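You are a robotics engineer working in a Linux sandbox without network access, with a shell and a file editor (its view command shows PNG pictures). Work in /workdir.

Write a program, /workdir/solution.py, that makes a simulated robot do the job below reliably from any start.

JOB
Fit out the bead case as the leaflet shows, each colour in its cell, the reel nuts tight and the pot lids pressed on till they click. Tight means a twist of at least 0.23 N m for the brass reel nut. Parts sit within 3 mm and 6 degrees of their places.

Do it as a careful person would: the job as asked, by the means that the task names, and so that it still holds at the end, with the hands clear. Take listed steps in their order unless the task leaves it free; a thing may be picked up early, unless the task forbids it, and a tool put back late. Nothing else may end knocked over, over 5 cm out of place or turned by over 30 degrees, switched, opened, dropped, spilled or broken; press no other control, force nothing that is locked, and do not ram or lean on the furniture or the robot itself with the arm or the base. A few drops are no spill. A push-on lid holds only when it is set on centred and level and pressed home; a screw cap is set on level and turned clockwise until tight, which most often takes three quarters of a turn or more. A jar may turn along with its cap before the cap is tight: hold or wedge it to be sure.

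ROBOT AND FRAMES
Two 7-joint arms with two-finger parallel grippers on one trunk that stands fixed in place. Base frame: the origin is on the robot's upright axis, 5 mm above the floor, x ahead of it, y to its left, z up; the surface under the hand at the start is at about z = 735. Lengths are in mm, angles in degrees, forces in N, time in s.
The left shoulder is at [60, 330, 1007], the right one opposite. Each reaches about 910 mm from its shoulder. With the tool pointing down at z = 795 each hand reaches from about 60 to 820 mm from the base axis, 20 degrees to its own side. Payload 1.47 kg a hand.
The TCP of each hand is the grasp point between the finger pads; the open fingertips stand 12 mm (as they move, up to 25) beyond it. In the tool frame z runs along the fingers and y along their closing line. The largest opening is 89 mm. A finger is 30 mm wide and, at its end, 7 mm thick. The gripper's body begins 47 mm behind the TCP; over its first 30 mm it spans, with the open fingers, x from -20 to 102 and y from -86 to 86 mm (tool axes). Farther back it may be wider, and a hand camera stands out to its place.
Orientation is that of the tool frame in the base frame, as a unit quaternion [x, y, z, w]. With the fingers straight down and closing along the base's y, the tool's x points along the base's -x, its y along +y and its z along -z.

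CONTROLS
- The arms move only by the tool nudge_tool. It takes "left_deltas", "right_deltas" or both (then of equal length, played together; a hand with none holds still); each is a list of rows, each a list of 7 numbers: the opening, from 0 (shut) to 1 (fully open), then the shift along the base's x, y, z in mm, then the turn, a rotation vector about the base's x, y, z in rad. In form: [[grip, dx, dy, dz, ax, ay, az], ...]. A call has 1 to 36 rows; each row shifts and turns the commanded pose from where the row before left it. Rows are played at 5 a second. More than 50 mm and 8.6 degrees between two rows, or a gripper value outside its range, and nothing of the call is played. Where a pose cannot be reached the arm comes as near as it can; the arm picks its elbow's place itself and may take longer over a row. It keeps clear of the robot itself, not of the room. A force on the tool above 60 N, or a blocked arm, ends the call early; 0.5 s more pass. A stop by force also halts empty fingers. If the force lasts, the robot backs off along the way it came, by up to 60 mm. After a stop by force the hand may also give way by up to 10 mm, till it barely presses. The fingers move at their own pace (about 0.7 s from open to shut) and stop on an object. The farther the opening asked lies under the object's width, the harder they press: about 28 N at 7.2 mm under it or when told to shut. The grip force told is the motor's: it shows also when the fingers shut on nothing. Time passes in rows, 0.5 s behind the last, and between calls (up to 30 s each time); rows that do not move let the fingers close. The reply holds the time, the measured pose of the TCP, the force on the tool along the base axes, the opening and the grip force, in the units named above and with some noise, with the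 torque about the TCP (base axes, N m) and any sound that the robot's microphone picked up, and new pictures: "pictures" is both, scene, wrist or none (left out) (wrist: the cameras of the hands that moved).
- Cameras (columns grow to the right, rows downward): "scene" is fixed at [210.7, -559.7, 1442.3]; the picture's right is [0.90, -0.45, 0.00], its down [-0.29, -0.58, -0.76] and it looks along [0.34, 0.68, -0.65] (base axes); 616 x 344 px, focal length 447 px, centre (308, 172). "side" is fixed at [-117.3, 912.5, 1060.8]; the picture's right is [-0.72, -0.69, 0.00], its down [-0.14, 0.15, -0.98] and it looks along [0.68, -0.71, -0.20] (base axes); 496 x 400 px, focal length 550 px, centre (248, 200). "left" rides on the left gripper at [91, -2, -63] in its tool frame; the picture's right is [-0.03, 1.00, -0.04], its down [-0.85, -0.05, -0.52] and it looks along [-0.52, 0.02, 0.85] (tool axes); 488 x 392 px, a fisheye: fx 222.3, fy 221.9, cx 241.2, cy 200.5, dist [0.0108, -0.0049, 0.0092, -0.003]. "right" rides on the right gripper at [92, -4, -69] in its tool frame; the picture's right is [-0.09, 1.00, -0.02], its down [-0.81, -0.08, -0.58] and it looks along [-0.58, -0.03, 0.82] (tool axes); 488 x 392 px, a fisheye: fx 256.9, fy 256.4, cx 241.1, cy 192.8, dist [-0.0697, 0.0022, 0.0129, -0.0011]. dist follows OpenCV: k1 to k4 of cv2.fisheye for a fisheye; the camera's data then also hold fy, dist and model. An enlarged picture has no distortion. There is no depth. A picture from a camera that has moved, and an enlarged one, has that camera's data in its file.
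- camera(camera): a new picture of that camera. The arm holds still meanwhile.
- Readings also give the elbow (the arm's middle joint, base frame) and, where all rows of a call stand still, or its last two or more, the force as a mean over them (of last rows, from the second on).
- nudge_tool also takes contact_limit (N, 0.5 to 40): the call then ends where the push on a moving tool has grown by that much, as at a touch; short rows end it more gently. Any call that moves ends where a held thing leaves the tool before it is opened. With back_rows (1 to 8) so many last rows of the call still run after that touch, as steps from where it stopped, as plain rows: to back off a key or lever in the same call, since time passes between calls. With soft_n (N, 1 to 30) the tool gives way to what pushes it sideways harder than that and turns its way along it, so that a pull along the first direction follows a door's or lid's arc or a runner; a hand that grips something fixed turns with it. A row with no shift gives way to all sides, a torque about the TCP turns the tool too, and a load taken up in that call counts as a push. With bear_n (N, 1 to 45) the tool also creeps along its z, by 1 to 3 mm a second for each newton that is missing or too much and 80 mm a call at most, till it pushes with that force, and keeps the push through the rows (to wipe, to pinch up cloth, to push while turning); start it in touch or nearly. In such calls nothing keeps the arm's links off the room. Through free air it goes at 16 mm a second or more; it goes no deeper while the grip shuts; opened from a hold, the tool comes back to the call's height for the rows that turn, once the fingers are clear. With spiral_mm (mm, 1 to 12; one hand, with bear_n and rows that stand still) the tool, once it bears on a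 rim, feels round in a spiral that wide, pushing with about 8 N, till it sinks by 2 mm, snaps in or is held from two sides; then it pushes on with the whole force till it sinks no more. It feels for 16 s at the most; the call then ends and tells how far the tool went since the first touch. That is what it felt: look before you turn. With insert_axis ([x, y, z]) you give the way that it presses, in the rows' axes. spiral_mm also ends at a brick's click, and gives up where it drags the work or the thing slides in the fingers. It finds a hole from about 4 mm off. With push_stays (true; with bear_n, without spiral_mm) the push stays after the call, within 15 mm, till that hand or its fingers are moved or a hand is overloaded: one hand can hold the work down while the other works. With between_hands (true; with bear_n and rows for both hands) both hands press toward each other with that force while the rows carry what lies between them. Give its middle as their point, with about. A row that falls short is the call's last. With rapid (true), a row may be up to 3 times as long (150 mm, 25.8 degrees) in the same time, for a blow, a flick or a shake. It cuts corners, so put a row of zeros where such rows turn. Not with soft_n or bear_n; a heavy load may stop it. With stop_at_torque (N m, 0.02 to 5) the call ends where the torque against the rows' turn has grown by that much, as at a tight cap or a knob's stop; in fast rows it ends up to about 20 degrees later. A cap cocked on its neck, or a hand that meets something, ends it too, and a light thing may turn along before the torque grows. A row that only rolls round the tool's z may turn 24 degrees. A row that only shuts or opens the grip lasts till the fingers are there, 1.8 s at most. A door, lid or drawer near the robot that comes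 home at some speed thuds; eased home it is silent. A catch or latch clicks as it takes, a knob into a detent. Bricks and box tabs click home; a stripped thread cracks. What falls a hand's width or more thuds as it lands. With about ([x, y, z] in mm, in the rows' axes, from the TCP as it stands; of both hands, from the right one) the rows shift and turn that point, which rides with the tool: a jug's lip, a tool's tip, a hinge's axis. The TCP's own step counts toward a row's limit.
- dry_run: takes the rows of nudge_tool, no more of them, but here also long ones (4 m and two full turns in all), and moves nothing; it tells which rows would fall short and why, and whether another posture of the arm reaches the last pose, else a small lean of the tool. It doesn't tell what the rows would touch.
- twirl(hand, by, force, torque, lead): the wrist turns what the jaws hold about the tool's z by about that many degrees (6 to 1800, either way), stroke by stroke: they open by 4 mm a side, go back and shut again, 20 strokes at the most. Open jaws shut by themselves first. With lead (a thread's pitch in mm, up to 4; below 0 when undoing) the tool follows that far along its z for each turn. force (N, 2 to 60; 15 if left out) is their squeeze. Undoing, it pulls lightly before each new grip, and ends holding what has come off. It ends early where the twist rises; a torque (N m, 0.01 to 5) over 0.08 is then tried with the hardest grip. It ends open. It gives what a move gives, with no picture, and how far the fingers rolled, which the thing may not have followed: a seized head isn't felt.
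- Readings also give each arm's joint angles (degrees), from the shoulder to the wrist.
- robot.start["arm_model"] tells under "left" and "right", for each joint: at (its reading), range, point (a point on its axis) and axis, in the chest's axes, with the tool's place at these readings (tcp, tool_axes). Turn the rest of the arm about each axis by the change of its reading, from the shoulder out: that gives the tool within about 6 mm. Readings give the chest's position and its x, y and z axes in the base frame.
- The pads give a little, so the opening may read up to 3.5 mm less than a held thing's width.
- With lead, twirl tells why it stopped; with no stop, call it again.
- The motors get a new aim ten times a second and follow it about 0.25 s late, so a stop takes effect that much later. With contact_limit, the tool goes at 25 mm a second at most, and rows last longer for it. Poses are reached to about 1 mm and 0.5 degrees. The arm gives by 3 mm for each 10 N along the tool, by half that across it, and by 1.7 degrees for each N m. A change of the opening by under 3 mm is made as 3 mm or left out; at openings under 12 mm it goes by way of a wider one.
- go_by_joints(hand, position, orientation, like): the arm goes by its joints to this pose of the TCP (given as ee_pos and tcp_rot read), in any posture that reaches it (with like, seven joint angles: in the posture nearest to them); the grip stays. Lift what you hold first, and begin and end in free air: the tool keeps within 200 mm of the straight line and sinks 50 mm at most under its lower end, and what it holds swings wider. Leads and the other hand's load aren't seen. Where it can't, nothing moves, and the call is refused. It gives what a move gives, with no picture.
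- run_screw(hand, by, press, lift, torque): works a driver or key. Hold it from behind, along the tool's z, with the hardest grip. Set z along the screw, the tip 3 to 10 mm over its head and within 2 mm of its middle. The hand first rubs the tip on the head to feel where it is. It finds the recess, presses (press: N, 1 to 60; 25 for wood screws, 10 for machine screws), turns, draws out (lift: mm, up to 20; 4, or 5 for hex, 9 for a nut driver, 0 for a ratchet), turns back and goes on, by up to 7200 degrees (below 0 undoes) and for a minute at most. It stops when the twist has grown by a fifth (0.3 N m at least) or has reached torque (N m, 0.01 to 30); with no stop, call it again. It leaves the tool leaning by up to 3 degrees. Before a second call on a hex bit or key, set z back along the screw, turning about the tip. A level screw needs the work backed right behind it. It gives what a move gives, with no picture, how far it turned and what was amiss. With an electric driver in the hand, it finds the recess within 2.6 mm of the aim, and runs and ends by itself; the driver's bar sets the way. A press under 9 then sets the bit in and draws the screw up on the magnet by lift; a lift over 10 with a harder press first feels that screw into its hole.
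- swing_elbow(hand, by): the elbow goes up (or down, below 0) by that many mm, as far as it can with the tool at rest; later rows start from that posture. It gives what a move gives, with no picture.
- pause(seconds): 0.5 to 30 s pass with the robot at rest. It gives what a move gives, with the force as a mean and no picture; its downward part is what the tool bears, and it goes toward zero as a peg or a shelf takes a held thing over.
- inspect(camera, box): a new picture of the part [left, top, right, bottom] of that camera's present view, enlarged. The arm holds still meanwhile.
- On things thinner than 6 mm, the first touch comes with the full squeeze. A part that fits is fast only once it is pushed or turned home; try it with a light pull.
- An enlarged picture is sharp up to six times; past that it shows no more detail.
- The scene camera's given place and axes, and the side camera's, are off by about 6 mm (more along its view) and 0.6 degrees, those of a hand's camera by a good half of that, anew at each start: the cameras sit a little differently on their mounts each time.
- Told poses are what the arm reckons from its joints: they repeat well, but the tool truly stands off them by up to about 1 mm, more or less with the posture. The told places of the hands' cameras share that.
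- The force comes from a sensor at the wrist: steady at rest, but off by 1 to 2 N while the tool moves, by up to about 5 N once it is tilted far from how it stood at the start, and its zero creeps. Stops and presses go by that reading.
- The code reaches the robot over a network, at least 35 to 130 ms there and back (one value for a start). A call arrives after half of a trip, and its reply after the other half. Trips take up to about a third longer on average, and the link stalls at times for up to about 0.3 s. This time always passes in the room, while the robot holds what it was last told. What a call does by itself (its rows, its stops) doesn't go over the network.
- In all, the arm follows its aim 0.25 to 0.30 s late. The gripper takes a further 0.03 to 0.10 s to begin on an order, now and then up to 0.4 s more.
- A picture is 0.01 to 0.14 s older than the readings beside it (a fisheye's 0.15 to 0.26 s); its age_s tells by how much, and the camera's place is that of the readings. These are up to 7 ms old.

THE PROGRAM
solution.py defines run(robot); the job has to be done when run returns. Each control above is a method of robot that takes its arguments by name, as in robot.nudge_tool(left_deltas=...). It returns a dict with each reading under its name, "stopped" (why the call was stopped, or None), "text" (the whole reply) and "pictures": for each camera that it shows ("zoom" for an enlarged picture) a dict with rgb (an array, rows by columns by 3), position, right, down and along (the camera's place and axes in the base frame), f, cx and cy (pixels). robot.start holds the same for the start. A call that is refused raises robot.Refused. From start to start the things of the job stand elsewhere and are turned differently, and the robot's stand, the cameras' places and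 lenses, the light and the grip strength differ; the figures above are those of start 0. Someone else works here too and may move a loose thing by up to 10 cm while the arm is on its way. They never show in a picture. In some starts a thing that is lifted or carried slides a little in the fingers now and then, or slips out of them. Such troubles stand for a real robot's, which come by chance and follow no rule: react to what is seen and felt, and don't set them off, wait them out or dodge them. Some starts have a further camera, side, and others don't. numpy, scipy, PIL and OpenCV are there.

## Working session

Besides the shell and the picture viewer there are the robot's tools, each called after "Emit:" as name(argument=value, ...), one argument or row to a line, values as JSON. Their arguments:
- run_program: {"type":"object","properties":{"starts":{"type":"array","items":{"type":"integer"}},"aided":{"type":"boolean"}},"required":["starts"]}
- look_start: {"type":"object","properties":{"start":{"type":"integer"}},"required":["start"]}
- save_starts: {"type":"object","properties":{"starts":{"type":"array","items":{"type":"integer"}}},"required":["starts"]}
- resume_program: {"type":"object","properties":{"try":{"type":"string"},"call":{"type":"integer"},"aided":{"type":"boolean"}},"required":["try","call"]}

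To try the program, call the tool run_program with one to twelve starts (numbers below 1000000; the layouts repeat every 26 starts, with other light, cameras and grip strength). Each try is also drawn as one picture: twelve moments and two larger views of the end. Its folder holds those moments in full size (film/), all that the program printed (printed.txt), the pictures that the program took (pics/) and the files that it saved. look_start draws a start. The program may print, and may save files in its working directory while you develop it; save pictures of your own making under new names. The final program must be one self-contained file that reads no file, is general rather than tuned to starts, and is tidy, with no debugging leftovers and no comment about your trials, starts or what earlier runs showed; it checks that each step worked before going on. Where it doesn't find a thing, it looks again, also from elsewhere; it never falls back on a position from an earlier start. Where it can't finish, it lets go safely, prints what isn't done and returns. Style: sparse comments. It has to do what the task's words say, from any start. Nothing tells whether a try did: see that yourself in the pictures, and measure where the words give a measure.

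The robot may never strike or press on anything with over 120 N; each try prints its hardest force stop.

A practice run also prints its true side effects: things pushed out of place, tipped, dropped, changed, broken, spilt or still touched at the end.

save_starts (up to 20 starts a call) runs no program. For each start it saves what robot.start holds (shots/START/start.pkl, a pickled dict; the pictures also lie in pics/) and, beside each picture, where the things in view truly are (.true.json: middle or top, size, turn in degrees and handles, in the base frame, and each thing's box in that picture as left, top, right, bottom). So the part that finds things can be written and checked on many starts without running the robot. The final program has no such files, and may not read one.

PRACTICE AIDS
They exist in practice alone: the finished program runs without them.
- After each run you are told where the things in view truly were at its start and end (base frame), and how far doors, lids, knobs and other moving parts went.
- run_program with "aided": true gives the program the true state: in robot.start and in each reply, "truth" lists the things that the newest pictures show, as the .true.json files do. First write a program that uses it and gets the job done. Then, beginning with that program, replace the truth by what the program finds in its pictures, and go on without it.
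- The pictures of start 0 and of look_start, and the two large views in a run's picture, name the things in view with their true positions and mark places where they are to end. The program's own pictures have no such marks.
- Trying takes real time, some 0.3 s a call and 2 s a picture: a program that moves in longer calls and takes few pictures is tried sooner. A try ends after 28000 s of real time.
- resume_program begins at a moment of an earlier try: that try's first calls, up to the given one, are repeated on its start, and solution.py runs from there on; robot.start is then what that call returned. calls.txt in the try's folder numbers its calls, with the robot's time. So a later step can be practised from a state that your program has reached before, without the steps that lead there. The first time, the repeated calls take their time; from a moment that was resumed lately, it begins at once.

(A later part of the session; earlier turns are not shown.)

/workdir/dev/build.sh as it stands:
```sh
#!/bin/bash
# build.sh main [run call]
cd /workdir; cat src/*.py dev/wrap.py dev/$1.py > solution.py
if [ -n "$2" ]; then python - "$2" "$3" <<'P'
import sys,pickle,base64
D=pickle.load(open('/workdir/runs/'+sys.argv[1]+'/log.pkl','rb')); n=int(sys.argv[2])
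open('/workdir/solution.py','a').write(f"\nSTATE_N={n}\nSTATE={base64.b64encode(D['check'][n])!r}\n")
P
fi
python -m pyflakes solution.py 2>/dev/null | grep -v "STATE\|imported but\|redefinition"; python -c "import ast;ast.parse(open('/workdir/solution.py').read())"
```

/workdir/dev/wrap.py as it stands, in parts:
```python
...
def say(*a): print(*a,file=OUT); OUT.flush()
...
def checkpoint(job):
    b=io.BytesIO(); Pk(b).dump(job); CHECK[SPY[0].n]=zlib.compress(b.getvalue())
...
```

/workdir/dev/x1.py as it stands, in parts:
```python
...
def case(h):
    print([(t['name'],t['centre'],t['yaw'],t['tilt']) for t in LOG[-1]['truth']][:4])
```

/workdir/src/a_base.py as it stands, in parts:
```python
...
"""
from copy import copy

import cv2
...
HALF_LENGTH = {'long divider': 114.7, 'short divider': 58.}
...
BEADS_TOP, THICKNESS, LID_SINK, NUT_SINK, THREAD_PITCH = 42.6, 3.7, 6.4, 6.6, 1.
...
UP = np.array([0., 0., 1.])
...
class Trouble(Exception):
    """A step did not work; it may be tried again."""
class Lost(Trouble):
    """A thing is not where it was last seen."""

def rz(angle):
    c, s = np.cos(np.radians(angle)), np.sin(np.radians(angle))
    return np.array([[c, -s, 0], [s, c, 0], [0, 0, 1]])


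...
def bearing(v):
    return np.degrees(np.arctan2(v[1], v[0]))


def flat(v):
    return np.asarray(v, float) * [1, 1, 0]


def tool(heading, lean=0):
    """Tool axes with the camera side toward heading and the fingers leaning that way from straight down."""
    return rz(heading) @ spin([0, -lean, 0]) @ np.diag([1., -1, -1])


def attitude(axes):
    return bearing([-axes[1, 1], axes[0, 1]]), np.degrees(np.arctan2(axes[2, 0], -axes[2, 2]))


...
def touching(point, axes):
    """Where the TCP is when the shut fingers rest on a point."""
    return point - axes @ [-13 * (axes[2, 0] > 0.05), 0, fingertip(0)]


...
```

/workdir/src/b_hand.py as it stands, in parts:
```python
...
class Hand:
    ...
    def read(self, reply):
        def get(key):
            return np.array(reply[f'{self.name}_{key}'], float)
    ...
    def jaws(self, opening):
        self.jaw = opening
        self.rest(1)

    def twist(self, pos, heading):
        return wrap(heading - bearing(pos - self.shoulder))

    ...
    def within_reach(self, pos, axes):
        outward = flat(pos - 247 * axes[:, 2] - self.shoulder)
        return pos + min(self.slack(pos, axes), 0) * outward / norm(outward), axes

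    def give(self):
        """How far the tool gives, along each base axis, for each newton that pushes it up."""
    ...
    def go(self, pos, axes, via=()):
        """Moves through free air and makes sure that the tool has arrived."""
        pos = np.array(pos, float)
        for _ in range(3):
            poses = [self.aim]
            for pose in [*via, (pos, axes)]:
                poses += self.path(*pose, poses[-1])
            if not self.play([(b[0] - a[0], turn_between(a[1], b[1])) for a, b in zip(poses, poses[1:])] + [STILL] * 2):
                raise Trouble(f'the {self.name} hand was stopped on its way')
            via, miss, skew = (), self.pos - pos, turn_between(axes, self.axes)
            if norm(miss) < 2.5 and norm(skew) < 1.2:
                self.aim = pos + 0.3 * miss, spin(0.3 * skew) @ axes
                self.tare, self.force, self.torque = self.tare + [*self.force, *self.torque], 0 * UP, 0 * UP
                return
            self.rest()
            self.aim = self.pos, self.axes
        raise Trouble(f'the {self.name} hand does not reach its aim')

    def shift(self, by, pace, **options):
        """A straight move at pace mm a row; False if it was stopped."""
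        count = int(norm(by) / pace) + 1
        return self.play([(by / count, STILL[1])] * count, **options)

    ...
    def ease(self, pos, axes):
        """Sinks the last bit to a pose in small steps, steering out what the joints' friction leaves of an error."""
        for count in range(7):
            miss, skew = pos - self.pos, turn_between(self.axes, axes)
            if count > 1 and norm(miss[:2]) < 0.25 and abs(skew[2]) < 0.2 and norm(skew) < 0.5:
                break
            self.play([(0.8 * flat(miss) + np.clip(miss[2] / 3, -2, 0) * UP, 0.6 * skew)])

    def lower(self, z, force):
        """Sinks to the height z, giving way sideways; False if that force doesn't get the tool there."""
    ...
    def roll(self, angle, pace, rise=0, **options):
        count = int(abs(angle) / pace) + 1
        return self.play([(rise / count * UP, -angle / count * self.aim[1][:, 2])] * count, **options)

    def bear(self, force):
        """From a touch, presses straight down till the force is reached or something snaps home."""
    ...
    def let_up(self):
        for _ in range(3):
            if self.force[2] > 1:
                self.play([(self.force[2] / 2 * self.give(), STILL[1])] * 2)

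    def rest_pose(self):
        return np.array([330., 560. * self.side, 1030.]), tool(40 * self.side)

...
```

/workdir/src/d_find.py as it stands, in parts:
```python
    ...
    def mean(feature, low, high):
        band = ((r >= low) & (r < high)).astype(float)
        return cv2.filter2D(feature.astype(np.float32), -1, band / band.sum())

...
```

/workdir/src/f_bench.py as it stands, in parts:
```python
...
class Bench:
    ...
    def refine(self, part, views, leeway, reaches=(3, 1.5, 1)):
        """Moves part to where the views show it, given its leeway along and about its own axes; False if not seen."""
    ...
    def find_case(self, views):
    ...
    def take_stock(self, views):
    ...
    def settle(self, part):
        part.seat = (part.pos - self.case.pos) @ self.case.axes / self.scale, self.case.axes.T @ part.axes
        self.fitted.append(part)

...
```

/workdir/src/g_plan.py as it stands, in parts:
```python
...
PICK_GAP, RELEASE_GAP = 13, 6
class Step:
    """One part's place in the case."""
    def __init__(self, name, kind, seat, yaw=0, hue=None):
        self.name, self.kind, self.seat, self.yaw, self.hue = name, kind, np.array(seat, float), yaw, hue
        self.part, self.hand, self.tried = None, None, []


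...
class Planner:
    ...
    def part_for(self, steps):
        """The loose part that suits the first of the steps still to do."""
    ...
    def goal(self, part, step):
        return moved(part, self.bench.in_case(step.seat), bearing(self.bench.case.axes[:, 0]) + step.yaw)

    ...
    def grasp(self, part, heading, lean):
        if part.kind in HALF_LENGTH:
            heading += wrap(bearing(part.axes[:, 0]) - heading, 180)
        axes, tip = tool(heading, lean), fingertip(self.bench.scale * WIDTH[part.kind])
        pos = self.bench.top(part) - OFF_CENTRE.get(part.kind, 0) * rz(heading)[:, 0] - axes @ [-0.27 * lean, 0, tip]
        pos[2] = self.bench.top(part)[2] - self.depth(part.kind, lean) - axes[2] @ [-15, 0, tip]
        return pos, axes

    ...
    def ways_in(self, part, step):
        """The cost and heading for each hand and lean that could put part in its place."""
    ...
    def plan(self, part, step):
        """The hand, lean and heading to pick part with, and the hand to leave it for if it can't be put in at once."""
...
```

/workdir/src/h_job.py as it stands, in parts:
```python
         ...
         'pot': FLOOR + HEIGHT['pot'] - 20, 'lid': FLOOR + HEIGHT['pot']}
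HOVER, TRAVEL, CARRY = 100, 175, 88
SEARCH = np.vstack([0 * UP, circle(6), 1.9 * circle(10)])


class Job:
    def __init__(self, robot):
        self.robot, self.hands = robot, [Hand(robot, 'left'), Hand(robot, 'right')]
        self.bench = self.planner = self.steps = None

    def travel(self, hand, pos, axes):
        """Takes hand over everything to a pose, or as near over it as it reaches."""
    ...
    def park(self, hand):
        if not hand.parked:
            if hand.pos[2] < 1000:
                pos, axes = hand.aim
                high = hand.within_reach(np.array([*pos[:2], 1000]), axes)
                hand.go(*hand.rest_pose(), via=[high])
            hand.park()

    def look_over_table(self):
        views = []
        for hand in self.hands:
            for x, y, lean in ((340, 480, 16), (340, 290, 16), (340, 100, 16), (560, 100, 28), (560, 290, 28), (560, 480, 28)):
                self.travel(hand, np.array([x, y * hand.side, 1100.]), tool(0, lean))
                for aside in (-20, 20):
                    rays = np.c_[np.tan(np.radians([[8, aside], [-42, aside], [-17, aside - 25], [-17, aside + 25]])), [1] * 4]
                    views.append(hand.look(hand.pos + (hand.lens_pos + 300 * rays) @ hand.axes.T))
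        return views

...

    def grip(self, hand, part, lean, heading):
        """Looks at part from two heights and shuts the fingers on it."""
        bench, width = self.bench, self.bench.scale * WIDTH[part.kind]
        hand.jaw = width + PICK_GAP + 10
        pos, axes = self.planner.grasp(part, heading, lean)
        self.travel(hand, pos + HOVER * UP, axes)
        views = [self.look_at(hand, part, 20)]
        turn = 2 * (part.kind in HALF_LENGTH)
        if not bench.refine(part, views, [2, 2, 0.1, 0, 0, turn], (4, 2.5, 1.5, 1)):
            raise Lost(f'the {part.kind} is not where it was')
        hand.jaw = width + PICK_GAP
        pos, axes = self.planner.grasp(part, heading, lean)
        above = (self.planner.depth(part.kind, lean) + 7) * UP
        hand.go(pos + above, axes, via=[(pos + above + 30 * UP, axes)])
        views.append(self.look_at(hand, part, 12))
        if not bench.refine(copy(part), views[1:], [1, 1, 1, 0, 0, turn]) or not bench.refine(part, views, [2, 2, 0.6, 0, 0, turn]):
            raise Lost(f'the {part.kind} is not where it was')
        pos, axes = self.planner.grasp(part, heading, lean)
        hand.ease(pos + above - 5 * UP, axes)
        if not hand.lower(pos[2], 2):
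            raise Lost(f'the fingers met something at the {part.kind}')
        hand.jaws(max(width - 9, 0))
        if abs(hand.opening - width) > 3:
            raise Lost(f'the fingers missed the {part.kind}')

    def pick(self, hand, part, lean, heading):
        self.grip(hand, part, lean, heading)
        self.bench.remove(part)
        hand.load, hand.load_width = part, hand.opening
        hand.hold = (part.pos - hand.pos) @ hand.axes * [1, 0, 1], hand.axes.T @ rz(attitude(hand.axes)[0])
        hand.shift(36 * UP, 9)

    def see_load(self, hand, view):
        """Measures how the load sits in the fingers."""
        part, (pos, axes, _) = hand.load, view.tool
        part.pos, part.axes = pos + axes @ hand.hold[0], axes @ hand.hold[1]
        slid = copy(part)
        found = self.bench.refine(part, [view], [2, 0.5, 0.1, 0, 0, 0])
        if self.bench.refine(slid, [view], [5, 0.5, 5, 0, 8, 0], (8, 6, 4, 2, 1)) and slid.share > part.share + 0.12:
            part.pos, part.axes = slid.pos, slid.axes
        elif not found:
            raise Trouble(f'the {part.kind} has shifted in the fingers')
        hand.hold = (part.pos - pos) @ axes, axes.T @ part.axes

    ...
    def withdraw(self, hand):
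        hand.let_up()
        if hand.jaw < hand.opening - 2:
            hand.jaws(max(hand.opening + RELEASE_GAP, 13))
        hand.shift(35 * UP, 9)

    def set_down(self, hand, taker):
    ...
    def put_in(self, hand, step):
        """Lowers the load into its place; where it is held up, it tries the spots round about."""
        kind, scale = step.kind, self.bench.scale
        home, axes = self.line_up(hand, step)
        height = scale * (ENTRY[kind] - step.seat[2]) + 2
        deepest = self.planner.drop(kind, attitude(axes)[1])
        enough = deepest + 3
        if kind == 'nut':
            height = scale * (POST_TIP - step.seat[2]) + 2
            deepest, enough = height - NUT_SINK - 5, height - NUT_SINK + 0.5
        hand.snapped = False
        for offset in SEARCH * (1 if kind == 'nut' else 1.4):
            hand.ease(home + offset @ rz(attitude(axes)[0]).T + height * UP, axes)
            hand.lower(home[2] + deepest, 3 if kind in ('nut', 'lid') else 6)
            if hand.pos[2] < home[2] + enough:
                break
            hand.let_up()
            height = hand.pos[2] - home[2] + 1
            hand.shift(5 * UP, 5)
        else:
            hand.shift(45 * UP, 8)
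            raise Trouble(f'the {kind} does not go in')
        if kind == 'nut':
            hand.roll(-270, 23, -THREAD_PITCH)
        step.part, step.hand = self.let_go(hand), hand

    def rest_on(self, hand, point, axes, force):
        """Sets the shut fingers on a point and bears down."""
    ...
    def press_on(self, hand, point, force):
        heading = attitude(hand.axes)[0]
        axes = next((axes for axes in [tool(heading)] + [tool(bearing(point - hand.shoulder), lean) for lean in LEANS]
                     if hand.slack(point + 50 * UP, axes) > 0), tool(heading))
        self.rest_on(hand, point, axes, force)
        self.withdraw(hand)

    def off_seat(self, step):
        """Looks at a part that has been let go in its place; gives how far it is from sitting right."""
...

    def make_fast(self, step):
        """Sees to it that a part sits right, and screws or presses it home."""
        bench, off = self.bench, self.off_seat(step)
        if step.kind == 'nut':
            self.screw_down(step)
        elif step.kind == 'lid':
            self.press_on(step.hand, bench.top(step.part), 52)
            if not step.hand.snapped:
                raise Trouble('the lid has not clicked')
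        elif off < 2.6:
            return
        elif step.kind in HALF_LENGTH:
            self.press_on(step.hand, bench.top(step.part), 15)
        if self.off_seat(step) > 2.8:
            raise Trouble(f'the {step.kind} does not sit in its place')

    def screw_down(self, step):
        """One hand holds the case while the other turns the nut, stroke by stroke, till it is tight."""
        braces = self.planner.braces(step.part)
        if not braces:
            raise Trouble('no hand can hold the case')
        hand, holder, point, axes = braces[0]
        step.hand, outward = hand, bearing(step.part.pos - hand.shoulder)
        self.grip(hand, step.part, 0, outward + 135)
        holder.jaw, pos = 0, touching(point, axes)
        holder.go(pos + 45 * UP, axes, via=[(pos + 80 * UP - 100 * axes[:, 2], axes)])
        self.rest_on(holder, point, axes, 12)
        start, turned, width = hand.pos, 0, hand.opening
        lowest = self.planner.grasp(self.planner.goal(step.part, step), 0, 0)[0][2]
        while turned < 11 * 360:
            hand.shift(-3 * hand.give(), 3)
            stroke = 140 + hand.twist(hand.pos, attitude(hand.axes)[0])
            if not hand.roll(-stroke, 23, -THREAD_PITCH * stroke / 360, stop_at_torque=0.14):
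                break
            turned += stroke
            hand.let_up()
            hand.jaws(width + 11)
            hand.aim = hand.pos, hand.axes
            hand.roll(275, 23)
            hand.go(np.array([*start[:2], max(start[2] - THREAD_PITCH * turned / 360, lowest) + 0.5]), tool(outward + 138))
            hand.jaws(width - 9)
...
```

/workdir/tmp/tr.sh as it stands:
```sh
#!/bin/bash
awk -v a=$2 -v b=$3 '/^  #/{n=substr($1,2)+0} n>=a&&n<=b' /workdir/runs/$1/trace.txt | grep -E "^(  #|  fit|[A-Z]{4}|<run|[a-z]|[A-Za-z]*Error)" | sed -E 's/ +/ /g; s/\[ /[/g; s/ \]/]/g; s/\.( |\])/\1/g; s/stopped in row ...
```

```bash
cd /workdir; cp -r src tmp/src_023; python - <<'P'
import re
def sub(f,a,b):
    s=open(f).read(); assert s.count(a)==1,(f,a,s.count(a)); open(f,'w').write(s.replace(a,b))
sub('src/a_base.py','from copy import copy\n','from contextlib import suppress\nfrom copy import copy\n')
H='src/b_hand.py'
sub(H,"self.tare, self.force, self.torque = self.tare + [*self.force, *self.torque], 0 * UP, 0 * UP","self.tare, self.force = self.tare + [*self.force, *0.3 * self.torque], 0 * UP")
J='src/h_job.py'
sub(J,"""        self.bench = self.planner = self.steps = None
""","""        self.bench = self.planner = self.steps = None
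        self.surveys = 0
""")
sub(J,"""                pos, axes = hand.aim
                high = hand.within_reach(np.array([*pos[:2], 1000]), axes)
                hand.go(*hand.rest_pose(), via=[high])
""","""                hand.shift(hand.within_reach(np.array([*hand.pos[:2], 1000]), hand.axes)[0] - hand.pos, 40)
                with suppress(Trouble):
                    hand.go(*hand.rest_pose())
""")
sub(J,"""        views = []
        for hand in self.hands:
            for x, y, lean in""","""        \"\"\"Pictures of the whole table, from other places each time.\"\"\"
        views, elsewhere = [], VANTAGES[self.surveys % len(VANTAGES)]
        self.surveys += 1
        for hand in self.hands:
            for x, y, lean in""")
sub(J,"np.array([x, y * hand.side, 1100.]), tool(0, lean))","np.array([x, y * hand.side, 1100.]) + elsewhere, tool(0, lean))")
sub(J,"SEARCH = ","VANTAGES = [0, 0, 0], [30, 50, -20], [-30, -50, -20]\nSEARCH = ")
sub(J,"def grip(self, hand, part, lean, heading):","def grip(self, hand, part, lean, heading, gap=PICK_GAP):")
sub(J,"        hand.jaw = width + PICK_GAP\n","        hand.jaw = width + gap\n")
sub(J,"""        slid = copy(part)
        found = self.bench.refine(part, [view], [2, 0.5, 0.1, 0, 0, 0])
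        if self.bench.refine(slid, [view], [5, 0.5, 5, 0, 8, 0], (8, 6, 4, 2, 1)) and slid.share > part.share + 0.12:
            part.pos, part.axes = slid.pos, slid.axes
        elif not found:
""","""        slid = copy(part)
        found = self.bench.refine(part, [view], [2, 0.5, 0.1, 0, 0, 0])
        self.bench.refine(slid, [view], [5, 0.5, 5, 0, 8, 0], (8, 6, 4, 2, 1))
        if not found and part.kind != 'pot':
""")
sub(J,"        enough = deepest + 3\n","        enough = deepest + (3 if kind in ('reel', 'lid') else 9)\n")
s=open(J).read()
i=s.index("    def make_fast(self, step):")
s=s[:i]+'''    def make_fast(self, step):
        """Sees to it that a part sits right, and screws or presses it home."""
        bench, off = self.bench, self.off_seat(step)
        if step.kind == 'nut' and not step.fast:
            self.screw_down(step)
            step.fast, off = True, self.off_seat(step)
        elif step.kind == 'lid' and not step.fast:
            self.press_on(step.hand, bench.top(step.part), 52)
            if not step.hand.snapped:
                raise Misfit('the lid has not clicked')
            step.fast, off = True, self.off_seat(step)
        elif step.kind in HALF_LENGTH and off > 2.2:
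            self.press_on(step.hand, bench.top(step.part), 15)
            off = self.off_seat(step)
        if off > {'pot': 2.3, 'lid': 1.6}.get(step.kind, np.inf):
            self.centre(step)
            off = self.off_seat(step)
        if off > 2.8:
            raise Misfit(f'the {step.kind} does not sit in its place')

    def centre(self, step):
        """Shifts a pot, with or without its lid, to the middle of its cell."""
        (cost, heading), (hand, lean) = min(((way, how) for how, way in self.planner.ways_in(step.part, step).items()),
                                            key=lambda pair: pair[0][0] + 5 * pair[1][0].parked)
        if cost < np.inf:
            self.grip(hand, step.part, lean, heading, RELEASE_GAP + 2)
            pos, axes = hand.pos + flat(self.planner.goal(step.part, step).pos - step.part.pos), hand.axes
            hand.shift(4 * UP, 2)
            hand.ease(pos + 1.5 * UP, axes)
            hand.lower(pos[2], 2)
            self.withdraw(hand)
            step.hand = hand

    def screw_down(self, step):
        """One hand holds the case while the other turns the nut, stroke by stroke, till it is tight."""
        braces = self.planner.braces(step.part)
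        if not braces:
            raise Trouble('no hand can hold the case')
        hand, holder, point, axes = braces[min(8 * step.failures, len(braces) - 1)]
        step.hand, outward = hand, bearing(step.part.pos - hand.shoulder)
        self.grip(hand, step.part, 0, outward + 135)
        holder.jaw, pos = 0, touching(point, axes)
        holder.go(pos + 45 * UP, axes, via=[(pos + 80 * UP - 100 * axes[:, 2], axes)])
        try:
            self.rest_on(holder, point, axes, 12)
            self.turn_nut(hand, holder, self.planner.grasp(self.planner.goal(step.part, step), 0, 0)[0][2])
        finally:
            self.withdraw(hand)
            self.withdraw(holder)
            holder.go(pos + 80 * UP - 100 * axes[:, 2], axes)

    def turn_nut(self, hand, holder, lowest):
        start, axes, width, turned, seated = hand.pos, hand.axes, hand.opening, 0, False
        for _ in range(16):
            hand.shift(-3 * hand.give(), 3)
            if seated and self.tighten(hand):
                return
            stroke = 140 + hand.twist(hand.pos, attitude(hand.axes)[0])
            pace = 23 if hand.pos[2] > lowest + 2 else 14
            seated = not hand.roll(-stroke, pace, -THREAD_PITCH * stroke / 360, stop_at_torque=0.14)
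            stroke = 135 - hand.twist(hand.pos, attitude(hand.axes)[0])
            turned += stroke
            hand.let_up()
            hand.jaws(width + 11)
            hand.aim = hand.pos, hand.axes
            hand.roll(stroke, 23)
            hand.go(np.array([*start[:2], max(start[2] - THREAD_PITCH * turned / 360, lowest) + 0.5]), tool(attitude(axes)[0]))
            if seated:
                holder.bear(12)
            hand.jaws(0 if seated else width - 9)
            if abs(hand.opening - width) > 3:
                raise Lost('the nut is not on its post')
        raise Misfit('the nut does not come tight')

    def tighten(self, hand):
        """Turns on till the wrist feels the twist; where the pads slip short of it, a brisk turn gives them more bite."""
        twists = [0, 0]
        while len(twists) < 20:
            hand.roll(-2, 3)
            twists.append(hand.torque[2])
            if np.mean(twists[-3:]) > TIGHT:
                return True
        if np.mean(twists[-8:]) < 0.1:
            return False
        hand.roll(-95, 24, stop_at_torque=0.08)
        return True

    def do_step(self):
        step = self.steps[0]
        for _ in range(3):
            if step.part is None:
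                part = self.planner.part_for(self.steps)
                hand, lean, heading, taker = self.planner.plan(part, step)
                step.tried.append((hand, lean))
                self.pick(hand, part, lean, heading)
                self.set_down(hand, taker) if taker else self.put_in(hand, step)
        if step.part is None:
            raise Trouble('the part does not get within reach')
        self.make_fast(step)
        self.bench.settle(step.part)
        self.steps.pop(0)

    def free_hands(self):
        for hand in self.hands:
            if hand.load:
                self.set_down(hand, hand)
            elif not hand.parked:
                self.withdraw(hand)
            self.park(hand)

    def recover(self, trouble):
        """Gets ready for another try: frees the hands and looks at what may have changed."""
        self.free_hands()
        if not self.steps:
            return
        bench, step = self.bench, self.steps[0]
        step.failures += 1
        if isinstance(trouble, Lost):
            views = self.look_over_table()
            bench.find_case(views)
            bench.take_stock(views)
            if sum(part.kind == step.kind for part in bench.loose) == sum(other.kind == step.kind for other in self.steps):
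                step.part, step.fast = None, False
        elif isinstance(trouble, Misfit) and not step.fast:
            bench.loose.append(step.part)
            step.part = None

    def persist(self, action, tries):
        trouble = None
        for _ in range(tries):
            try:
                if trouble:
                    self.recover(trouble)
                action()
                return True
            except (Trouble, self.robot.Refused) as error:
                trouble = error
                print('Setback:', error)
        return False

    def work(self):
        if self.steps or self.persist(self.get_bearings, 3):
            while self.steps and self.persist(self.do_step, 6):
                pass
        self.persist(self.free_hands, 2)
        if self.steps is None:
            print('Nothing is done: the case or its leaflet was not found.')
        elif self.steps:
            print('Not done:', ', '.join(step.name for step in self.steps))
        else:
            print('The bead case is fitted out.')


def run(robot):
    Job(robot).work()
'''
open(J,'w').write(s)
sub(J,"HOVER, TRAVEL, CARRY = 100, 175, 88\n","HOVER, TRAVEL, CARRY = 100, 175, 88\nTIGHT = 0.3\n")
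sub('src/a_base.py','def rz(angle):','class Misfit(Trouble):\n    """A part has been put in, but does not sit right."""\n\n\ndef rz(angle):')
sub('src/g_plan.py',"self.part, self.hand, self.tried = None, None, []","self.part, self.hand, self.fast, self.tried, self.failures = None, None, False, [], 0")
P
cat > dev/m1.py <<'P'
_do=Job.do_step
def do_step(self):
    checkpoint(self); say('STEP',self.steps[0].name,SPY[0].n); _do(self)
Job.do_step=do_step
_rec=Job.recover
def recover(self,e):
    say('TROUBLE',type(e).__name__,e); _rec(self,e)
    if self.bench: say('loose',[(p.kind,p.pos.round()) for p in self.bench.loose])
Job.recover=recover
_gb=Job.get_bearings
def get_bearings(self):
    _gb(self); b=self.bench
    say('case',b.case.pos,bearing(b.case.axes[:,0]),b.scale,[h.mount for h in self.hands])
    say('loose',[(p.kind,p.pos.round()) for p in b.loose])
Job.get_bearings=get_bearings
def main(job):
    job.work()
    print('t',SPY[0].last['time_s'],'calls',SPY[0].n)
P
dev/build.sh m1; grep -n "STEP nut" runs/023_start26/trace.txt runs/023_start53/trace.txt
```

```text
runs/023_start26/trace.txt:324:STEP nut in back cell 4 259
runs/023_start26/trace.txt:491:STEP nut in front cell 4 412
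runs/023_start53/trace.txt:325:STEP nut in back cell 4 260
runs/023_start53/trace.txt:522:STEP nut in front cell 4 443
runs/023_start53/trace.txt:543:STEP nut in front cell 4 485
```

```bash
cd /workdir; cat dev/m1.py > dev/m2.py; cat >> dev/m2.py <<'P'
Step.fast=False; Step.failures=0; Job.surveys=1
def main(job):
    s=job.steps; job.steps=[s[0],s[2],s[8]]
    _aim=Job.aim_for
    def aim(self,part,step):
        g=_aim(self,part,step)
        if part.kind=='pot': g.pos=g.pos+[1.8,0,0]
        return g
    Job.aim_for=aim
    job.work()
P
dev/build.sh m2 023_start26 259; ls -la solution.py; tail -3 runs/023_start26/calls.txt | cut -c1-200; sed -n 259,261p runs/023_start26/calls.txt | cut -c1-150
```

```text
-rw-r--r-- 1 agent agent 182394 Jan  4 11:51 solution.py
1085 1465.7 s inspect
1086 1471.1 s nudge_tool
1087 1472.0 s go_by_joints
259 409.0 s inspect
260 413.5 s nudge_tool
261 413.6 s inspect
```

Emit:
resume_program(
  try="023_start26",
  call=259,
  aided=true,
)

```text
start 26: the program ran to its end; ended at 1208 s after 704 calls; force stops 0; side effects: none; picture: runs/027_start26/film.png
truly, at the start (base frame, mm): oak bead case middle [513.0, 104.0, 762.0], turned 93.0 degrees; long divider middle [662.0, 92.0, 755.0], turned -56.0 degrees; short divider middle [644.0, -83.0, 755.0], turned -160.0 degrees; short divider middle [658.0, -121.0, 755.0], turned -160.0 degrees; short divider middle [672.0, -160.0, 755.0], turned -160.0 degrees; orange bead pot middle [438.0, 343.0, 762.0], turned -26.0 degrees; green bead pot middle [520.0, -80.0, 762.0], turned 6.0 degrees; yellow bead pot middle [409.0, 526.0, 762.0], turned 175.0 degrees; blue bead pot middle [537.0, 514.0, 762.0], turned -178.0 degrees; purple bead pot middle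 [706.0, 487.0, 762.0], turned -169.0 degrees; red bead pot middle [655.0, 261.0, 762.0], turned -27.0 degrees; pink cord reel middle [438.0, -78.0, 752.0], turned 13.0 degrees; teal cord reel middle [585.0, 356.0, 752.0], turned -131.0 degrees; white pot lid middle [652.0, 389.0, 741.0], turned 96.0 degrees; white pot lid middle [338.0, 338.0, 741.0], turned -37.0 degrees; white pot lid middle [516.0, 432.0, 741.0], turned 85.0 degrees
truly, at the end (base frame, mm): oak bead case middle [585.0, -39.0, 762.0], turned 141.0 degrees; long divider middle [585.0, -39.0, 757.0], turned -39.0 degrees; short divider middle [541.0, -3.0, 757.0], turned -129.0 degrees; short divider middle [585.0, -39.0, 757.0], turned -129.0 degrees; short divider middle [629.0, -74.0, 757.0], turned -129.0 degrees; orange bead pot middle [438.0, 343.0, 762.0], turned -26.0 degrees; green bead pot middle [516.0, -94.0, 762.0], turned -8.0 degrees; yellow bead pot middle [409.0, 526.0, 762.0], turned 175.0 degrees; blue bead pot middle [537.0, 514.0, 762.0], turned -178.0 degrees; purple bead pot middle [706.0, 487.0, 762.0], turned -169.0 degrees; red bead pot middle [655.0, 261.0, 762.0], turned -27.0 degrees; pink cord reel middle [538.0, 37.0, 759.0], turned 97.0 degrees; teal cord reel middle [501.0, -7.0, 759.0], turned -115.0 degrees; white pot lid middle [652.0, 389.0, 741.0], turned 96.0 degrees; white pot lid middle [338.0, 338.0, 741.0], turned -37.0 degrees; white pot lid middle [516.0, 432.0, 741.0], turned 85.0 degrees
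Setback: the nut does not come tight
Setback: the nut has shifted in the fingers
Setback: the nut has slipped out of the fingers
Setback: the nut does not go in
Setback: the nut does not go in
Setback: the nut is not where it was
Not done: nut in back cell 4, pot in back cell 3, lid in back cell 3
```

```bash
cd /workdir; grep -n "TROUBLE\|STEP" runs/027_start26/trace.txt; tmp/tr.sh 027_start26 284 372 130 | grep -v "^ fit"
```

```text
1:STEP nut in back cell 4 259
272:TROUBLE Misfit the nut does not come tight
282:STEP nut in back cell 4 527
301:TROUBLE Trouble the nut has shifted in the fingers
303:TROUBLE Lost the nut has slipped out of the fingers
327:STEP nut in back cell 4 588
511:TROUBLE Trouble the nut does not go in
522:STEP nut in back cell 4 774
701:TROUBLE Trouble the nut does not go in
712:STEP nut in back cell 4 955
 #284 t442 L roll [478.8 186.7 808.4] [-158.7 -0.8] F [0.1 1.8 4.3] T 0.02 o 22.3
 #285 t443 L let_up<let_go [478.8 186.7 808.4] [-158.7 -0.7] F [0.1 3 1.2] T 0.02 o 22.3
 #286 t444 L let_up<let_go [478.5 185.7 808.3] [-158.8 -0.7] F [-0.3 1.1 -2.2] T 0.03 o 22.3
 #287 t446 L rest<jaws<withdraw [479 184.8 809.5] [-158.8 -0.7] F [0.3 0.3 0.1] T 0.0 o 28.5 g 0.1
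 #288 t447 L withdraw<let_go [478.9 185.1 844.1] [-158.7 -0.7] F [0 -0.2 0] T 0.0 o 28.5
 #289 t449 L go<travel<off_seat [478.7 185.9 859.6] [-158.8 0] F [0.2 0 0] T 0.0 o 70.1
 #291 t457 L go<travel<grip [479.4 186.1 909.4] [94.5 -0.1] F [-0.1 -0.1 0] T 0.0 o 45.0
 #292 t459 L go<travel<grip [479.1 185.6 909.8] [115.9 -0.1] F [0.3 0.1 0.2] T 0.0 o 45.0
 #294 t461 L go<grip<screw_down [478.2 185.6 824.9] [115.9 0.2] F [0.1 -0.3 0] T 0.0 o 34.7
 #296 t462 L ease<grip<screw_down [478.2 185.5 823.6] [115.9 0.2] F [0.2 -0.1 0.2] T 0.0 o 34.7
 #297 t463 L ease<grip<screw_down [477.5 184.8 822.4] [115.9 0.1] F [0.2 -0.4 0.1] T 0.0 o 34.7
 #298 t464 L ease<grip<screw_down [477.7 186 822] [115.9 -0.2] F [0.2 -0.1 0.4] T 0.0 o 34.7
 #299 t464 L ease<grip<screw_down [477.9 184.6 821.4] [115.9 -0.1] F [0.1 -0.1 0.3] T 0.0 o 34.7
 #300 t465 L ease<grip<screw_down [477.9 186 821.3] [115.9 -0.1] F [0.3 0.1 0.1] T 0.0 o 34.7
 #301 t466 L ease<grip<screw_down [478 184.4 821.3] [115.9 -0.1] F [0.1 0 0] T 0.0 o 34.7
 #302 t467 L ease<grip<screw_down [477.2 185.5 821.6] [115.9 -0.1] F [-0.1 -0.1 0.1] T 0.0 o 34.7
 #303 t468 L lower<grip<screw_down [477.8 185.3 809.9] [115.9 -0.1] F [0.2 0 0.2] T 0.0 o 34.7
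 #304 t469 L rest<jaws<grip [477.7 185.2 809.9] [115.9 0.1] F [0.5 -0.5 0.3] T 0.02 o 22.3 g 23.5
 #305 t475 R go<screw_down<make_fast [575.2 -16.6 842.6] [61.9 44.9] F [0.2 -0.6 -0.4] T -0.02 o 0.0
 #306 t477 R go<rest_on<screw_down [574.9 -16.5 806.1] [61.9 44.9] F [0.4 -0.5 -0.1] T 0.0 o 0.0
 #307 t478 R ease<rest_on<screw_down [575.7 -15.7 804.3] [61.8 44.9] F [0.2 -0.6 -0.1] T -0.02 o 0.0
 #308 t478 R ease<rest_on<screw_down [574.1 -15.9 803.2] [61.9 44.9] F [0.3 -0.5 -0.3] T -0.01 o 0.0
 #309 t479 R ease<rest_on<screw_down [575.8 -16 802] [61.9 45.4] F [0.6 -0.5 -0.5] T 0.01 o 0.0
 #310 t480 R ease<rest_on<screw_down [574.4 -15.1 802.5] [61.7 45] F [0.7 0.2 0] T -0.03 o 0.0
 #311 t481 R ease<rest_on<screw_down [575.7 -16.8 801.8] [61.7 45.1] F [0.5 -0.5 -0.3] T 0.0 o 0.0
 #312 t482 R ease<rest_on<screw_down [574.9 -15.9 800.7] [61.8 45] F [0.7 -0.6 -0.5] T 0.02 o 0.0
 #313 t483 R rest_on<screw_down<make_fast [574.9 -15.9 800] [61.7 45.1] F [0.7 -0.4 -0.4] T 0.03 o 0.0 TOUCH3
 #314 t484 R rest<bear<rest_on [574.9 -15.9 800] [61.7 45.1] F [0.8 -0.5 -0.4] T 0.03 o 0.0
 #315 t484 R bear<rest_on<screw_down [574.6 -16.1 799.8] [61.7 45.3] F [1.2 0.3 4.6] T 0.04 o 0.0
 #316 t485 R bear<rest_on<screw_down [574.7 -16.3 799.7] [61.6 45.6] F [0.3 -0.7 11.7] T 0.0 o 0.0
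 #317 t486 R bear<rest_on<screw_down [574.7 -16.3 799.7] [61.8 45.7] F [-0.8 -1 13.4] T 0.0 o 0.0
 #318 t487 L turn_nut<screw_down<make_fast [477.3 185.3 809.8] [115.9 0.1] F [0.5 0.3 2.7] T 0.02 o 22.0
 #319 t490 L roll<turn_nut<screw_down [476.9 185 808.8] [-159.5 -0.1] F [1.3 -0.5 3.7] T 0.03 o 22.0
 #320 t491 L let_up<turn_nut<screw_down [476.9 185 808.8] [-159.3 -0.1] F [0 -1.8 0.3] T -0.02 o 22.0
 #321 t492 L rest<jaws<turn_nut [477.6 185.7 808.8] [-159.3 0.2] F [0.3 -0.4 0.2] T 0.0 o 33.2 g 0.1
 #322 t495 L roll<turn_nut<screw_down [477.6 185.3 809.1] [116.6 -0.2] F [0.1 -0.2 0] T 0.0 o 33.2
 #323 t496 L go<turn_nut<screw_down [477.8 184.6 810.3] [116.3 0] F [0.4 0 0.1] T 0.0 o 33.2
 #324 t498 L rest<jaws<turn_nut [477.6 184.3 809.8] [116 -0.1] F [1.1 0.2 0.5] T 0.0 o 21.7 g 27.7
 #325 t498 L turn_nut<screw_down<make_fast [477.5 184.4 809.8] [116 -0.2] F [2.4 -1.2 1.7] T 0.01 o 21.7
 #326 t501 L roll<turn_nut<screw_down [477.8 185.4 808.5] [-159.3 0] F [2.5 1 1.8] T 0.02 o 21.7
 #327 t502 L let_up<turn_nut<screw_down [477.8 185.4 808.5] [-159.3 -0.1] F [2.7 0.9 2.2] T 0.01 o 21.7
 #328 t503 L let_up<turn_nut<screw_down [477.3 185.1 808.5] [-159 0] F [-0.1 1.7 1.2] T -0.02 o 21.7
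 #329 t504 L let_up<turn_nut<screw_down [477.2 185 809] [-159 0.2] F [-0.8 2.3 0.4] T 0.0 o 21.7
 #330 t505 L rest<jaws<turn_nut [478.1 184.1 810.2] [-159 0.2] F [0.3 0 0.2] T 0.0 o 32.9 g 0.0
 #331 t508 L roll<turn_nut<screw_down [478 184.3 809.7] [116.3 -0.3] F [0.4 -0.1 0.1] T 0.0 o 32.9
 #332 t509 L go<turn_nut<screw_down [477.8 185.5 808.7] [116 -0.1] F [0 0 0.4] T 0.0 o 32.9
 #333 t510 L rest<jaws<turn_nut [477.5 185.3 808.9] [115.5 -0.2] F [-0.2 -0.5 0.7] T -0.01 o 22.0 g 22.9
 #334 t511 L turn_nut<screw_down<make_fast [477.5 185.3 808.9] [115.5 -0.1] F [-1.6 0.1 5.1] T -0.02 o 22.0
 #335 t514 L roll<turn_nut<screw_down [477.4 185.3 807.6] [-159.1 0.1] F [0.6 -0.9 4.1] T 0.02 o 21.7
 #336 t515 L let_up<turn_nut<screw_down [477.4 185.3 807.6] [-159 0.1] F [-0.5 -1.8 0.9] T -0.02 o 21.7
 #337 t516 L rest<jaws<turn_nut [477.9 185.3 807.8] [-159 0.1] F [0.4 -0.3 0.6] T 0.0 o 33.2 g 0.0
 #338 t519 L roll<turn_nut<screw_down [478.1 185.7 808.4] [116.2 -0.6] F [0.1 -0.2 0.2] T 0.0 o 33.2
 #339 t520 L go<turn_nut<screw_down [477.9 185.2 808.2] [116.1 -0.3] F [-0.1 -0.1 0.2] T 0.0 o 33.2
 #340 t521 L rest<jaws<turn_nut [477.7 184.8 808.4] [116.1 -0.2] F [0.4 -0.4 0.3] T 0.0 o 22.0 g 22.7
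 #341 t522 L turn_nut<screw_down<make_fast [477.7 184.8 808.4] [116 -0.3] F [0.2 -1.2 4] T 0.0 o 22.0
 #342 t525 L roll<turn_nut<screw_down [477.8 185.2 806.7] [-159.3 -0.3] F [0.3 -0.1 3.1] T 0.01 o 21.7
 #343 t526 L let_up<turn_nut<screw_down [477.8 185.2 806.7] [-159.1 -0.2] F [1.7 -0.2 0.4] T -0.02 o 21.7
 #344 t527 L rest<jaws<turn_nut [477.5 185.2 806.9] [-159.1 -0.2] F [0.3 -0.1 0.3] T 0.0 o 33.2 g 0.1
 #345 t530 L roll<turn_nut<screw_down [478 186 806.9] [116.7 0] F [0.3 0.1 0.3] T 0.0 o 33.2
 #346 t531 L go<turn_nut<screw_down [478.1 184.8 806.9] [116.1 0] F [0.4 -0.2 0.2] T 0.0 o 33.2
 #347 t532 L rest<jaws<turn_nut [477.9 184.7 807] [116.2 0] F [0.3 -0.6 0.2] T 0.0 o 22.0 g 22.6
 #348 t533 L turn_nut<screw_down<make_fast [477.9 184.7 807] [116.1 -0.2] F [2 -1.9 1.6] T 0.0 o 22.0
 #349 t537 L roll<turn_nut<screw_down [477.8 185.3 805.9] [-159.6 -0.2] F [1 0.2 3.2] T -0.01 o 21.7
 #350 t538 L let_up<turn_nut<screw_down [477.8 185.3 805.9] [-159.4 -0.2] F [1.9 -0.2 0.4] T -0.02 o 21.7
 #351 t539 L rest<jaws<turn_nut [478.3 184.7 805.9] [-159.4 -0.2] F [0 -0.2 0.3] T 0.0 o 32.9 g 0.1
 #352 t542 L roll<turn_nut<screw_down [478.4 185.3 807.2] [116.2 -0.1] F [0.2 -0.1 0.5] T 0.0 o 32.9
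 #353 t543 L go<turn_nut<screw_down [477.5 185.6 806.7] [116.2 0] F [-0.1 -0.2 0.4] T 0.01 o 32.9
 #354 t544 L rest<jaws<turn_nut [477.5 185.5 806.9] [116.2 -0.2] F [0.7 -0.5 0.4] T -0.01 o 22.0 g 23.8
 #355 t544 L turn_nut<screw_down<make_fast [477.5 185.5 806.9] [116.2 -0.2] F [-0.1 0 2.8] T -0.01 o 22.0
 #356 t548 L roll<turn_nut<screw_down [477.1 185.1 805.5] [-159.6 -0.1] F [2.7 -1.4 1.6] T 0.03 o 21.7
 #357 t548 L let_up<turn_nut<screw_down [477.1 185.1 805.5] [-159.4 -0.1] F [0.7 0 3] T -0.02 o 21.7
 #358 t549 L let_up<turn_nut<screw_down [477.1 185 805.6] [-159.3 0.1] F [0.3 -2 0.6] T -0.01 o 21.7
 #359 t550 L rest<jaws<turn_nut [477.8 185.5 806.8] [-159.3 0.1] F [0.2 -0.3 0.4] T 0.01 o 33.2 g 0.0
 #360 t553 L roll<turn_nut<screw_down [477.7 185 806.3] [116.5 0.3] F [0 -0.7 0.4] T 0.0 o 33.2
 #361 t554 L go<turn_nut<screw_down [477.6 185.3 805.6] [115.7 -0.1] F [-0.1 -0.3 0.4] T 0.01 o 33.2
 #362 t556 L rest<jaws<turn_nut [477.8 184.5 805.5] [115.7 -0.1] F [-0.5 -0.2 0.7] T 0.0 o 22.0 g 23.3
 #363 t556 L turn_nut<screw_down<make_fast [477.8 184.5 805.5] [115.7 -0.2] F [-0.1 -1.1 4.2] T -0.02 o 22.0
 #364 t561 L roll<turn_nut<screw_down [477.7 185.4 804.4] [-159.2 -0.3] F [3 1.4 2.5] T 0.0 o 21.7
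 #365 t562 L let_up<turn_nut<screw_down [476.1 184.6 804.7] [-159.1 -0.2] F [0.4 -1 0.4] T -0.02 o 21.7
 #366 t563 L rest<jaws<turn_nut [477.5 184.6 805.7] [-159 -0.1] F [0 -0.3 0.3] T 0.01 o 33.2 g 0.0
 #367 t566 L roll<turn_nut<screw_down [477.7 185 805.6] [116 -0.4] F [0.2 -0.2 0.6] T 0.0 o 33.2
 #368 t567 L go<turn_nut<screw_down [477.8 185.1 804.4] [115.8 0.1] F [-0.1 -0.2 0.5] T 0.01 o 33.2
 #369 t568 L rest<jaws<turn_nut [477.2 185 804.5] [115.8 0.1] F [-1.2 -1 0.7] T 0.0 o 22.0 g 23.1
 #370 t569 L turn_nut<screw_down<make_fast [477.2 185 804.5] [115.8 0.1] F [-0.5 -0.6 2.8] T 0.01 o 22.0
 #371 t574 L roll<turn_nut<screw_down [477.5 185.1 803.3] [-159.2 -0.1] F [1.3 -0.3 0.4] T -0.02 o 21.7
 #372 t575 L rest<jaws<turn_nut [477.2 185 803.4] [-159.2 -0.1] F [0 -0.3 0.6] T 0.0 o 32.9 g 0.0
```

```bash
cd /workdir; tmp/tr.sh 027_start26 372 527 170 | grep -v "^ fit\|let_up\|L turn_nut\|jaws<turn_nut\|go<turn_nut" | sed -E 's/<(screw_down|make_fast|turn_nut)//g' | head -75
```

```text
 #373 t578 L roll [477.2 185.6 803.5] [115.9 0] F [0 0.1 0.4] T 0.0 o 32.9
 #377 t584 L roll [476.9 185.3 803.3] [-5 0.2] F [0.3 -0.7 0.4] T -0.09 o 21.7 stopped in row 10 (left hand): the torque grew by the amount asked
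 #379 t586 L roll [477.4 184.6 803.5] [116.5 -0.1] F [-0.1 -0.4 0.1] T 0.01 o 33.2
 #381 t589 R rest<bear [574.8 -16.2 799.5] [61.8 45.7] F [0.5 -0.6 0.3] T 0.01 o 0.0
 #382 t589 R bear [574.7 -16.3 799.3] [61.7 46] F [-0.7 -1.1 5.6] T 0.0 o 0.0
 #383 t590 R bear [574.5 -16.4 799.2] [61.8 46.4] F [-1.3 -0.8 12.2] T -0.03 o 0.0
 #386 t593 L roll<tighten [477.1 185.4 803.6] [114 -0.1] F [0.1 -0.4 3.1] T 0.15 o 21.7
 #387 t593 L roll<tighten [477.2 185.3 803.5] [112.4 0.4] F [0.5 -0.9 2.8] T 0.16 o 22.0
 #388 t594 L roll<tighten [477.2 185.4 803.5] [110.4 0.3] F [-0.2 -0.8 3.4] T 0.24 o 22.0
 #389 t595 L roll<tighten [477.1 185.5 803.4] [108.3 0.3] F [0 -0.5 2.9] T 0.27 o 22.0
 #390 t596 L roll<tighten [477.1 185.6 803.4] [106.4 0.2] F [0.3 -0.5 3.1] T 0.23 o 22.0
 #391 t596 L roll<tighten [477.2 185.7 803.2] [104 0] F [1.2 0.5 3.3] T 0.11 o 22.3
 #392 t597 L roll<tighten [477.2 185.7 803.2] [102.2 0.1] F [0.7 0.1 3.3] T 0.18 o 22.3
 #393 t598 L roll<tighten [477.2 185.9 803.1] [100.3 0.1] F [1.8 0.4 0.5] T 0.17 o 22.3
 #394 t599 L roll<tighten [477.2 185.9 803.1] [98 0.2] F [1.2 0 0.2] T 0.15 o 22.3
 #395 t600 L roll<tighten [477.1 186 803.1] [96.3 0.1] F [1.4 -0.3 0.4] T 0.12 o 22.3
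 #396 t600 L roll<tighten [477.1 186.4 803] [94.3 0.1] F [1.2 0 0.7] T 0.1 o 22.3
 #397 t601 L roll<tighten [476.8 186.2 803] [91.9 -0.1] F [0.7 -0.4 0.4] T 0.07 o 22.3
 #398 t602 L roll<tighten [476.8 186.3 803] [89.8 -0.1] F [1.1 -0.1 0.3] T 0.05 o 22.0
 #399 t603 L roll<tighten [476.8 186.2 803] [87.9 0] F [1.5 -0.4 0.5] T 0.02 o 22.0
 #400 t604 L roll<tighten [476.8 186.1 803] [85.9 0] F [1.2 -0.1 0.5] T 0.04 o 22.0
 #401 t604 L roll<tighten [476.9 186.2 803] [84 0] F [1.3 -0.1 0.4] T 0.1 o 21.7
 #402 t605 L roll<tighten [476.9 186.3 803.1] [82.3 0.1] F [0.8 -0.2 0.4] T 0.15 o 21.7
 #403 t606 L roll<tighten [476.9 186.5 803] [80 0.1] F [1.1 -0.9 0.3] T 0.2 o 22.0
 #404 t611 L roll [477.2 185.3 802.5] [-159 -0.1] F [1.1 -0.6 0.5] T 0.1 o 21.7
 #406 t615 L roll [477.3 185.6 802.6] [116 -0.4] F [-0.2 -0.2 0.2] T 0.0 o 32.9
 #410 t619 L roll [477.3 185.8 803.9] [109.3 0.2] F [-0.9 0.3 1.3] T -0.04 o 21.7 stopped in row 2 (left hand): the torque grew by the amount asked
 #412 t621 L roll [478 185.2 803.9] [115.9 0.2] F [-0.1 -0.3 0.3] T 0.0 o 33.2
 #414 t623 R rest<bear [574.5 -16.6 799.4] [61.8 46.4] F [0.1 -0.9 0.3] T -0.02 o 0.0
 #415 t624 R bear [574.4 -16.7 799.2] [61.9 46.6] F [-1.1 -1.3 5.8] T -0.02 o 0.0
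 #416 t624 R bear [574.2 -16.9 799.1] [61.8 47.2] F [0.1 -1.2 11.7] T -0.02 o 0.0
 #417 t625 R bear [574.2 -16.9 799.1] [61.8 47.2] F [-0.9 -1.7 13.9] T 0.0 o 0.0
 #420 t628 L roll<tighten [477.2 186 804] [114.2 0.1] F [0.2 -0.3 2.8] T 0.05 o 22.0
 #421 t628 L roll<tighten [477.2 186.1 803.9] [112.2 0] F [0.6 -0.1 2.7] T 0.11 o 21.7
 #422 t629 L roll<tighten [477.2 186.1 803.8] [110.5 0.1] F [0.9 -0.2 3.2] T 0.17 o 21.7
 #423 t630 L roll<tighten [477.2 186.2 803.7] [108.6 0] F [0.9 0 2.7] T 0.21 o 22.0
 #424 t631 L roll<tighten [477.1 186.3 803.7] [106.6 0] F [0.8 0 3.3] T 0.24 o 22.0
 #425 t632 L roll<tighten [477.2 186.4 803.5] [104.5 -0.1] F [1.4 0.3 3.2] T 0.22 o 22.0
 #426 t632 L roll<tighten [477 186.4 803.5] [102.3 -0.3] F [2.7 0.9 0.5] T 0.2 o 22.3
 #427 t633 L roll<tighten [477 186.3 803.5] [100.1 0.2] F [2.4 -0.2 0.3] T 0.12 o 22.3
 #428 t634 L roll<tighten [476.9 186.6 803.5] [98.3 0] F [1.7 0.1 0.3] T 0.17 o 22.3
 #429 t635 L roll<tighten [477 186.7 803.5] [96.2 0.1] F [-0.8 1.4 0.8] T 0.13 o 22.3
 #430 t636 L roll<tighten [477 186.3 803.5] [94.2 0.1] F [1.1 -0.3 0.4] T 0.1 o 22.3
 #431 t636 L roll<tighten [477.2 186.4 803.5] [92.1 -0.2] F [1 0.2 0.6] T 0.1 o 22.3
 #432 t637 L roll<tighten [477.2 186.2 803.5] [90.2 -0.2] F [1.3 -0.4 0.2] T 0.07 o 22.3
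 #433 t638 L roll<tighten [477.2 186.1 803.4] [88.1 -0.2] F [0.6 -0.3 2.5] T 0.04 o 22.0
 #434 t639 L roll<tighten [477.2 186.4 803.4] [86.4 -0.2] F [1.9 -0.1 0.6] T 0.03 o 22.0
 #435 t639 L roll<tighten [477.2 186.3 803.4] [84.3 -0.2] F [1.9 -0.6 0.5] T 0.04 o 22.0
 #436 t640 L roll<tighten [477.3 186.5 803.4] [82.3 -0.2] F [1.5 -0.1 0.3] T 0.1 o 21.7
 #437 t641 L roll<tighten [476.9 186.1 803.4] [80.3 0] F [0.5 -1.2 0.4] T 0.14 o 21.7
 #438 t642 L roll [476.8 185.4 803] [46.1 -0.1] F [0 -1.1 0.7] T -0.02 o 22.0 stopped in row 4 (left hand): the torque grew by the amount asked
 #440 t645 L roll [477.6 185.9 802.8] [116 -0.1] F [0.1 -0.3 0.4] T 0.0 o 33.2
 #442 t647 R rest<bear [574.1 -16.8 799.2] [61.8 47.2] F [0 -1.1 0.4] T -0.01 o 0.0
 #443 t648 R bear [574 -16.9 799] [61.9 47.5] F [-1.2 -1.4 5.8] T -0.01 o 0.0
 #444 t649 R bear [573.9 -17.1 798.9] [62 48] F [-1.1 -0.9 12.1] T -0.01 o 0.0
 #447 t652 L roll<tighten [477.3 184.7 804.2] [114.2 -0.1] F [-1.6 -0.9 4.8] T 0.02 o 22.0
 #448 t652 L roll<tighten [477.3 184.6 804.1] [112.2 -0.3] F [-0.2 -0.6 2.8] T 0.09 o 21.7
 #449 t653 L roll<tighten [477.3 184.6 804.1] [110.4 -0.2] F [0 -0.7 2.8] T 0.15 o 21.7
 #450 t654 L roll<tighten [477.2 184.7 804] [108.3 -0.3] F [0.5 -0.4 2.8] T 0.22 o 22.0
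 #451 t655 L roll<tighten [477.1 184.8 803.9] [106.3 -0.2] F [0.5 -0.4 3.4] T 0.27 o 22.0
 #452 t656 L roll<tighten [477.1 184.8 803.8] [104.2 -0.2] F [0.2 0.1 3.7] T 0.22 o 22.0
 #453 t656 L roll<tighten [476.9 184.8 803.5] [102.3 -0.2] F [0.6 0.2 2.9] T 0.19 o 22.3
 #454 t657 L roll<tighten [476.9 184.6 803.5] [100.2 -0.2] F [0.2 0 3.5] T 0.18 o 22.3
 #455 t658 L roll<tighten [476.9 184.6 803.4] [98.3 -0.2] F [0.5 0 3] T 0.16 o 22.3
 #456 t659 L roll<tighten [476.8 184.6 803.3] [96.2 -0.2] F [0.6 -0.3 3.4] T 0.14 o 22.3
 #457 t659 L roll<tighten [476.8 184.7 803.2] [94.3 -0.1] F [1.1 -0.5 3.4] T 0.12 o 22.3
 #458 t660 L roll<tighten [476.9 184.7 803] [91.9 -0.1] F [0.9 -0.1 3] T 0.07 o 22.3
 #459 t661 L roll<tighten [476.8 184.9 803] [90 -0.1] F [1.9 0.4 0.4] T 0.07 o 22.3
 #460 t662 L roll<tighten [476.8 184.8 803] [87.7 -0.1] F [1.7 -0.5 0.4] T 0.04 o 22.0
 #461 t662 L roll<tighten [476.8 184.9 803] [86.1 -0.1] F [1.1 -0.2 0.4] T 0.03 o 22.0
 #462 t663 L roll<tighten [476.8 185 803] [84.1 0] F [0.8 -0.1 0.3] T 0.04 o 22.0
 #463 t664 L roll<tighten [476.8 185.1 803] [82.1 0] F [0.9 -0.5 0.4] T 0.1 o 21.7
 #464 t665 L roll<tighten [476.8 185.2 803] [80.2 0] F [1.2 -0.2 0.3] T 0.15 o 21.7
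 #465 t671 L roll [476.4 185.1 802.1] [-159.6 -0.1] F [0.1 -1.2 0.4] T 0.11 o 21.7
 #467 t675 L roll [476.6 184.9 803] [116.2 -0.4] F [0.1 0.1 0.3] T 0.0 o 32.9
```

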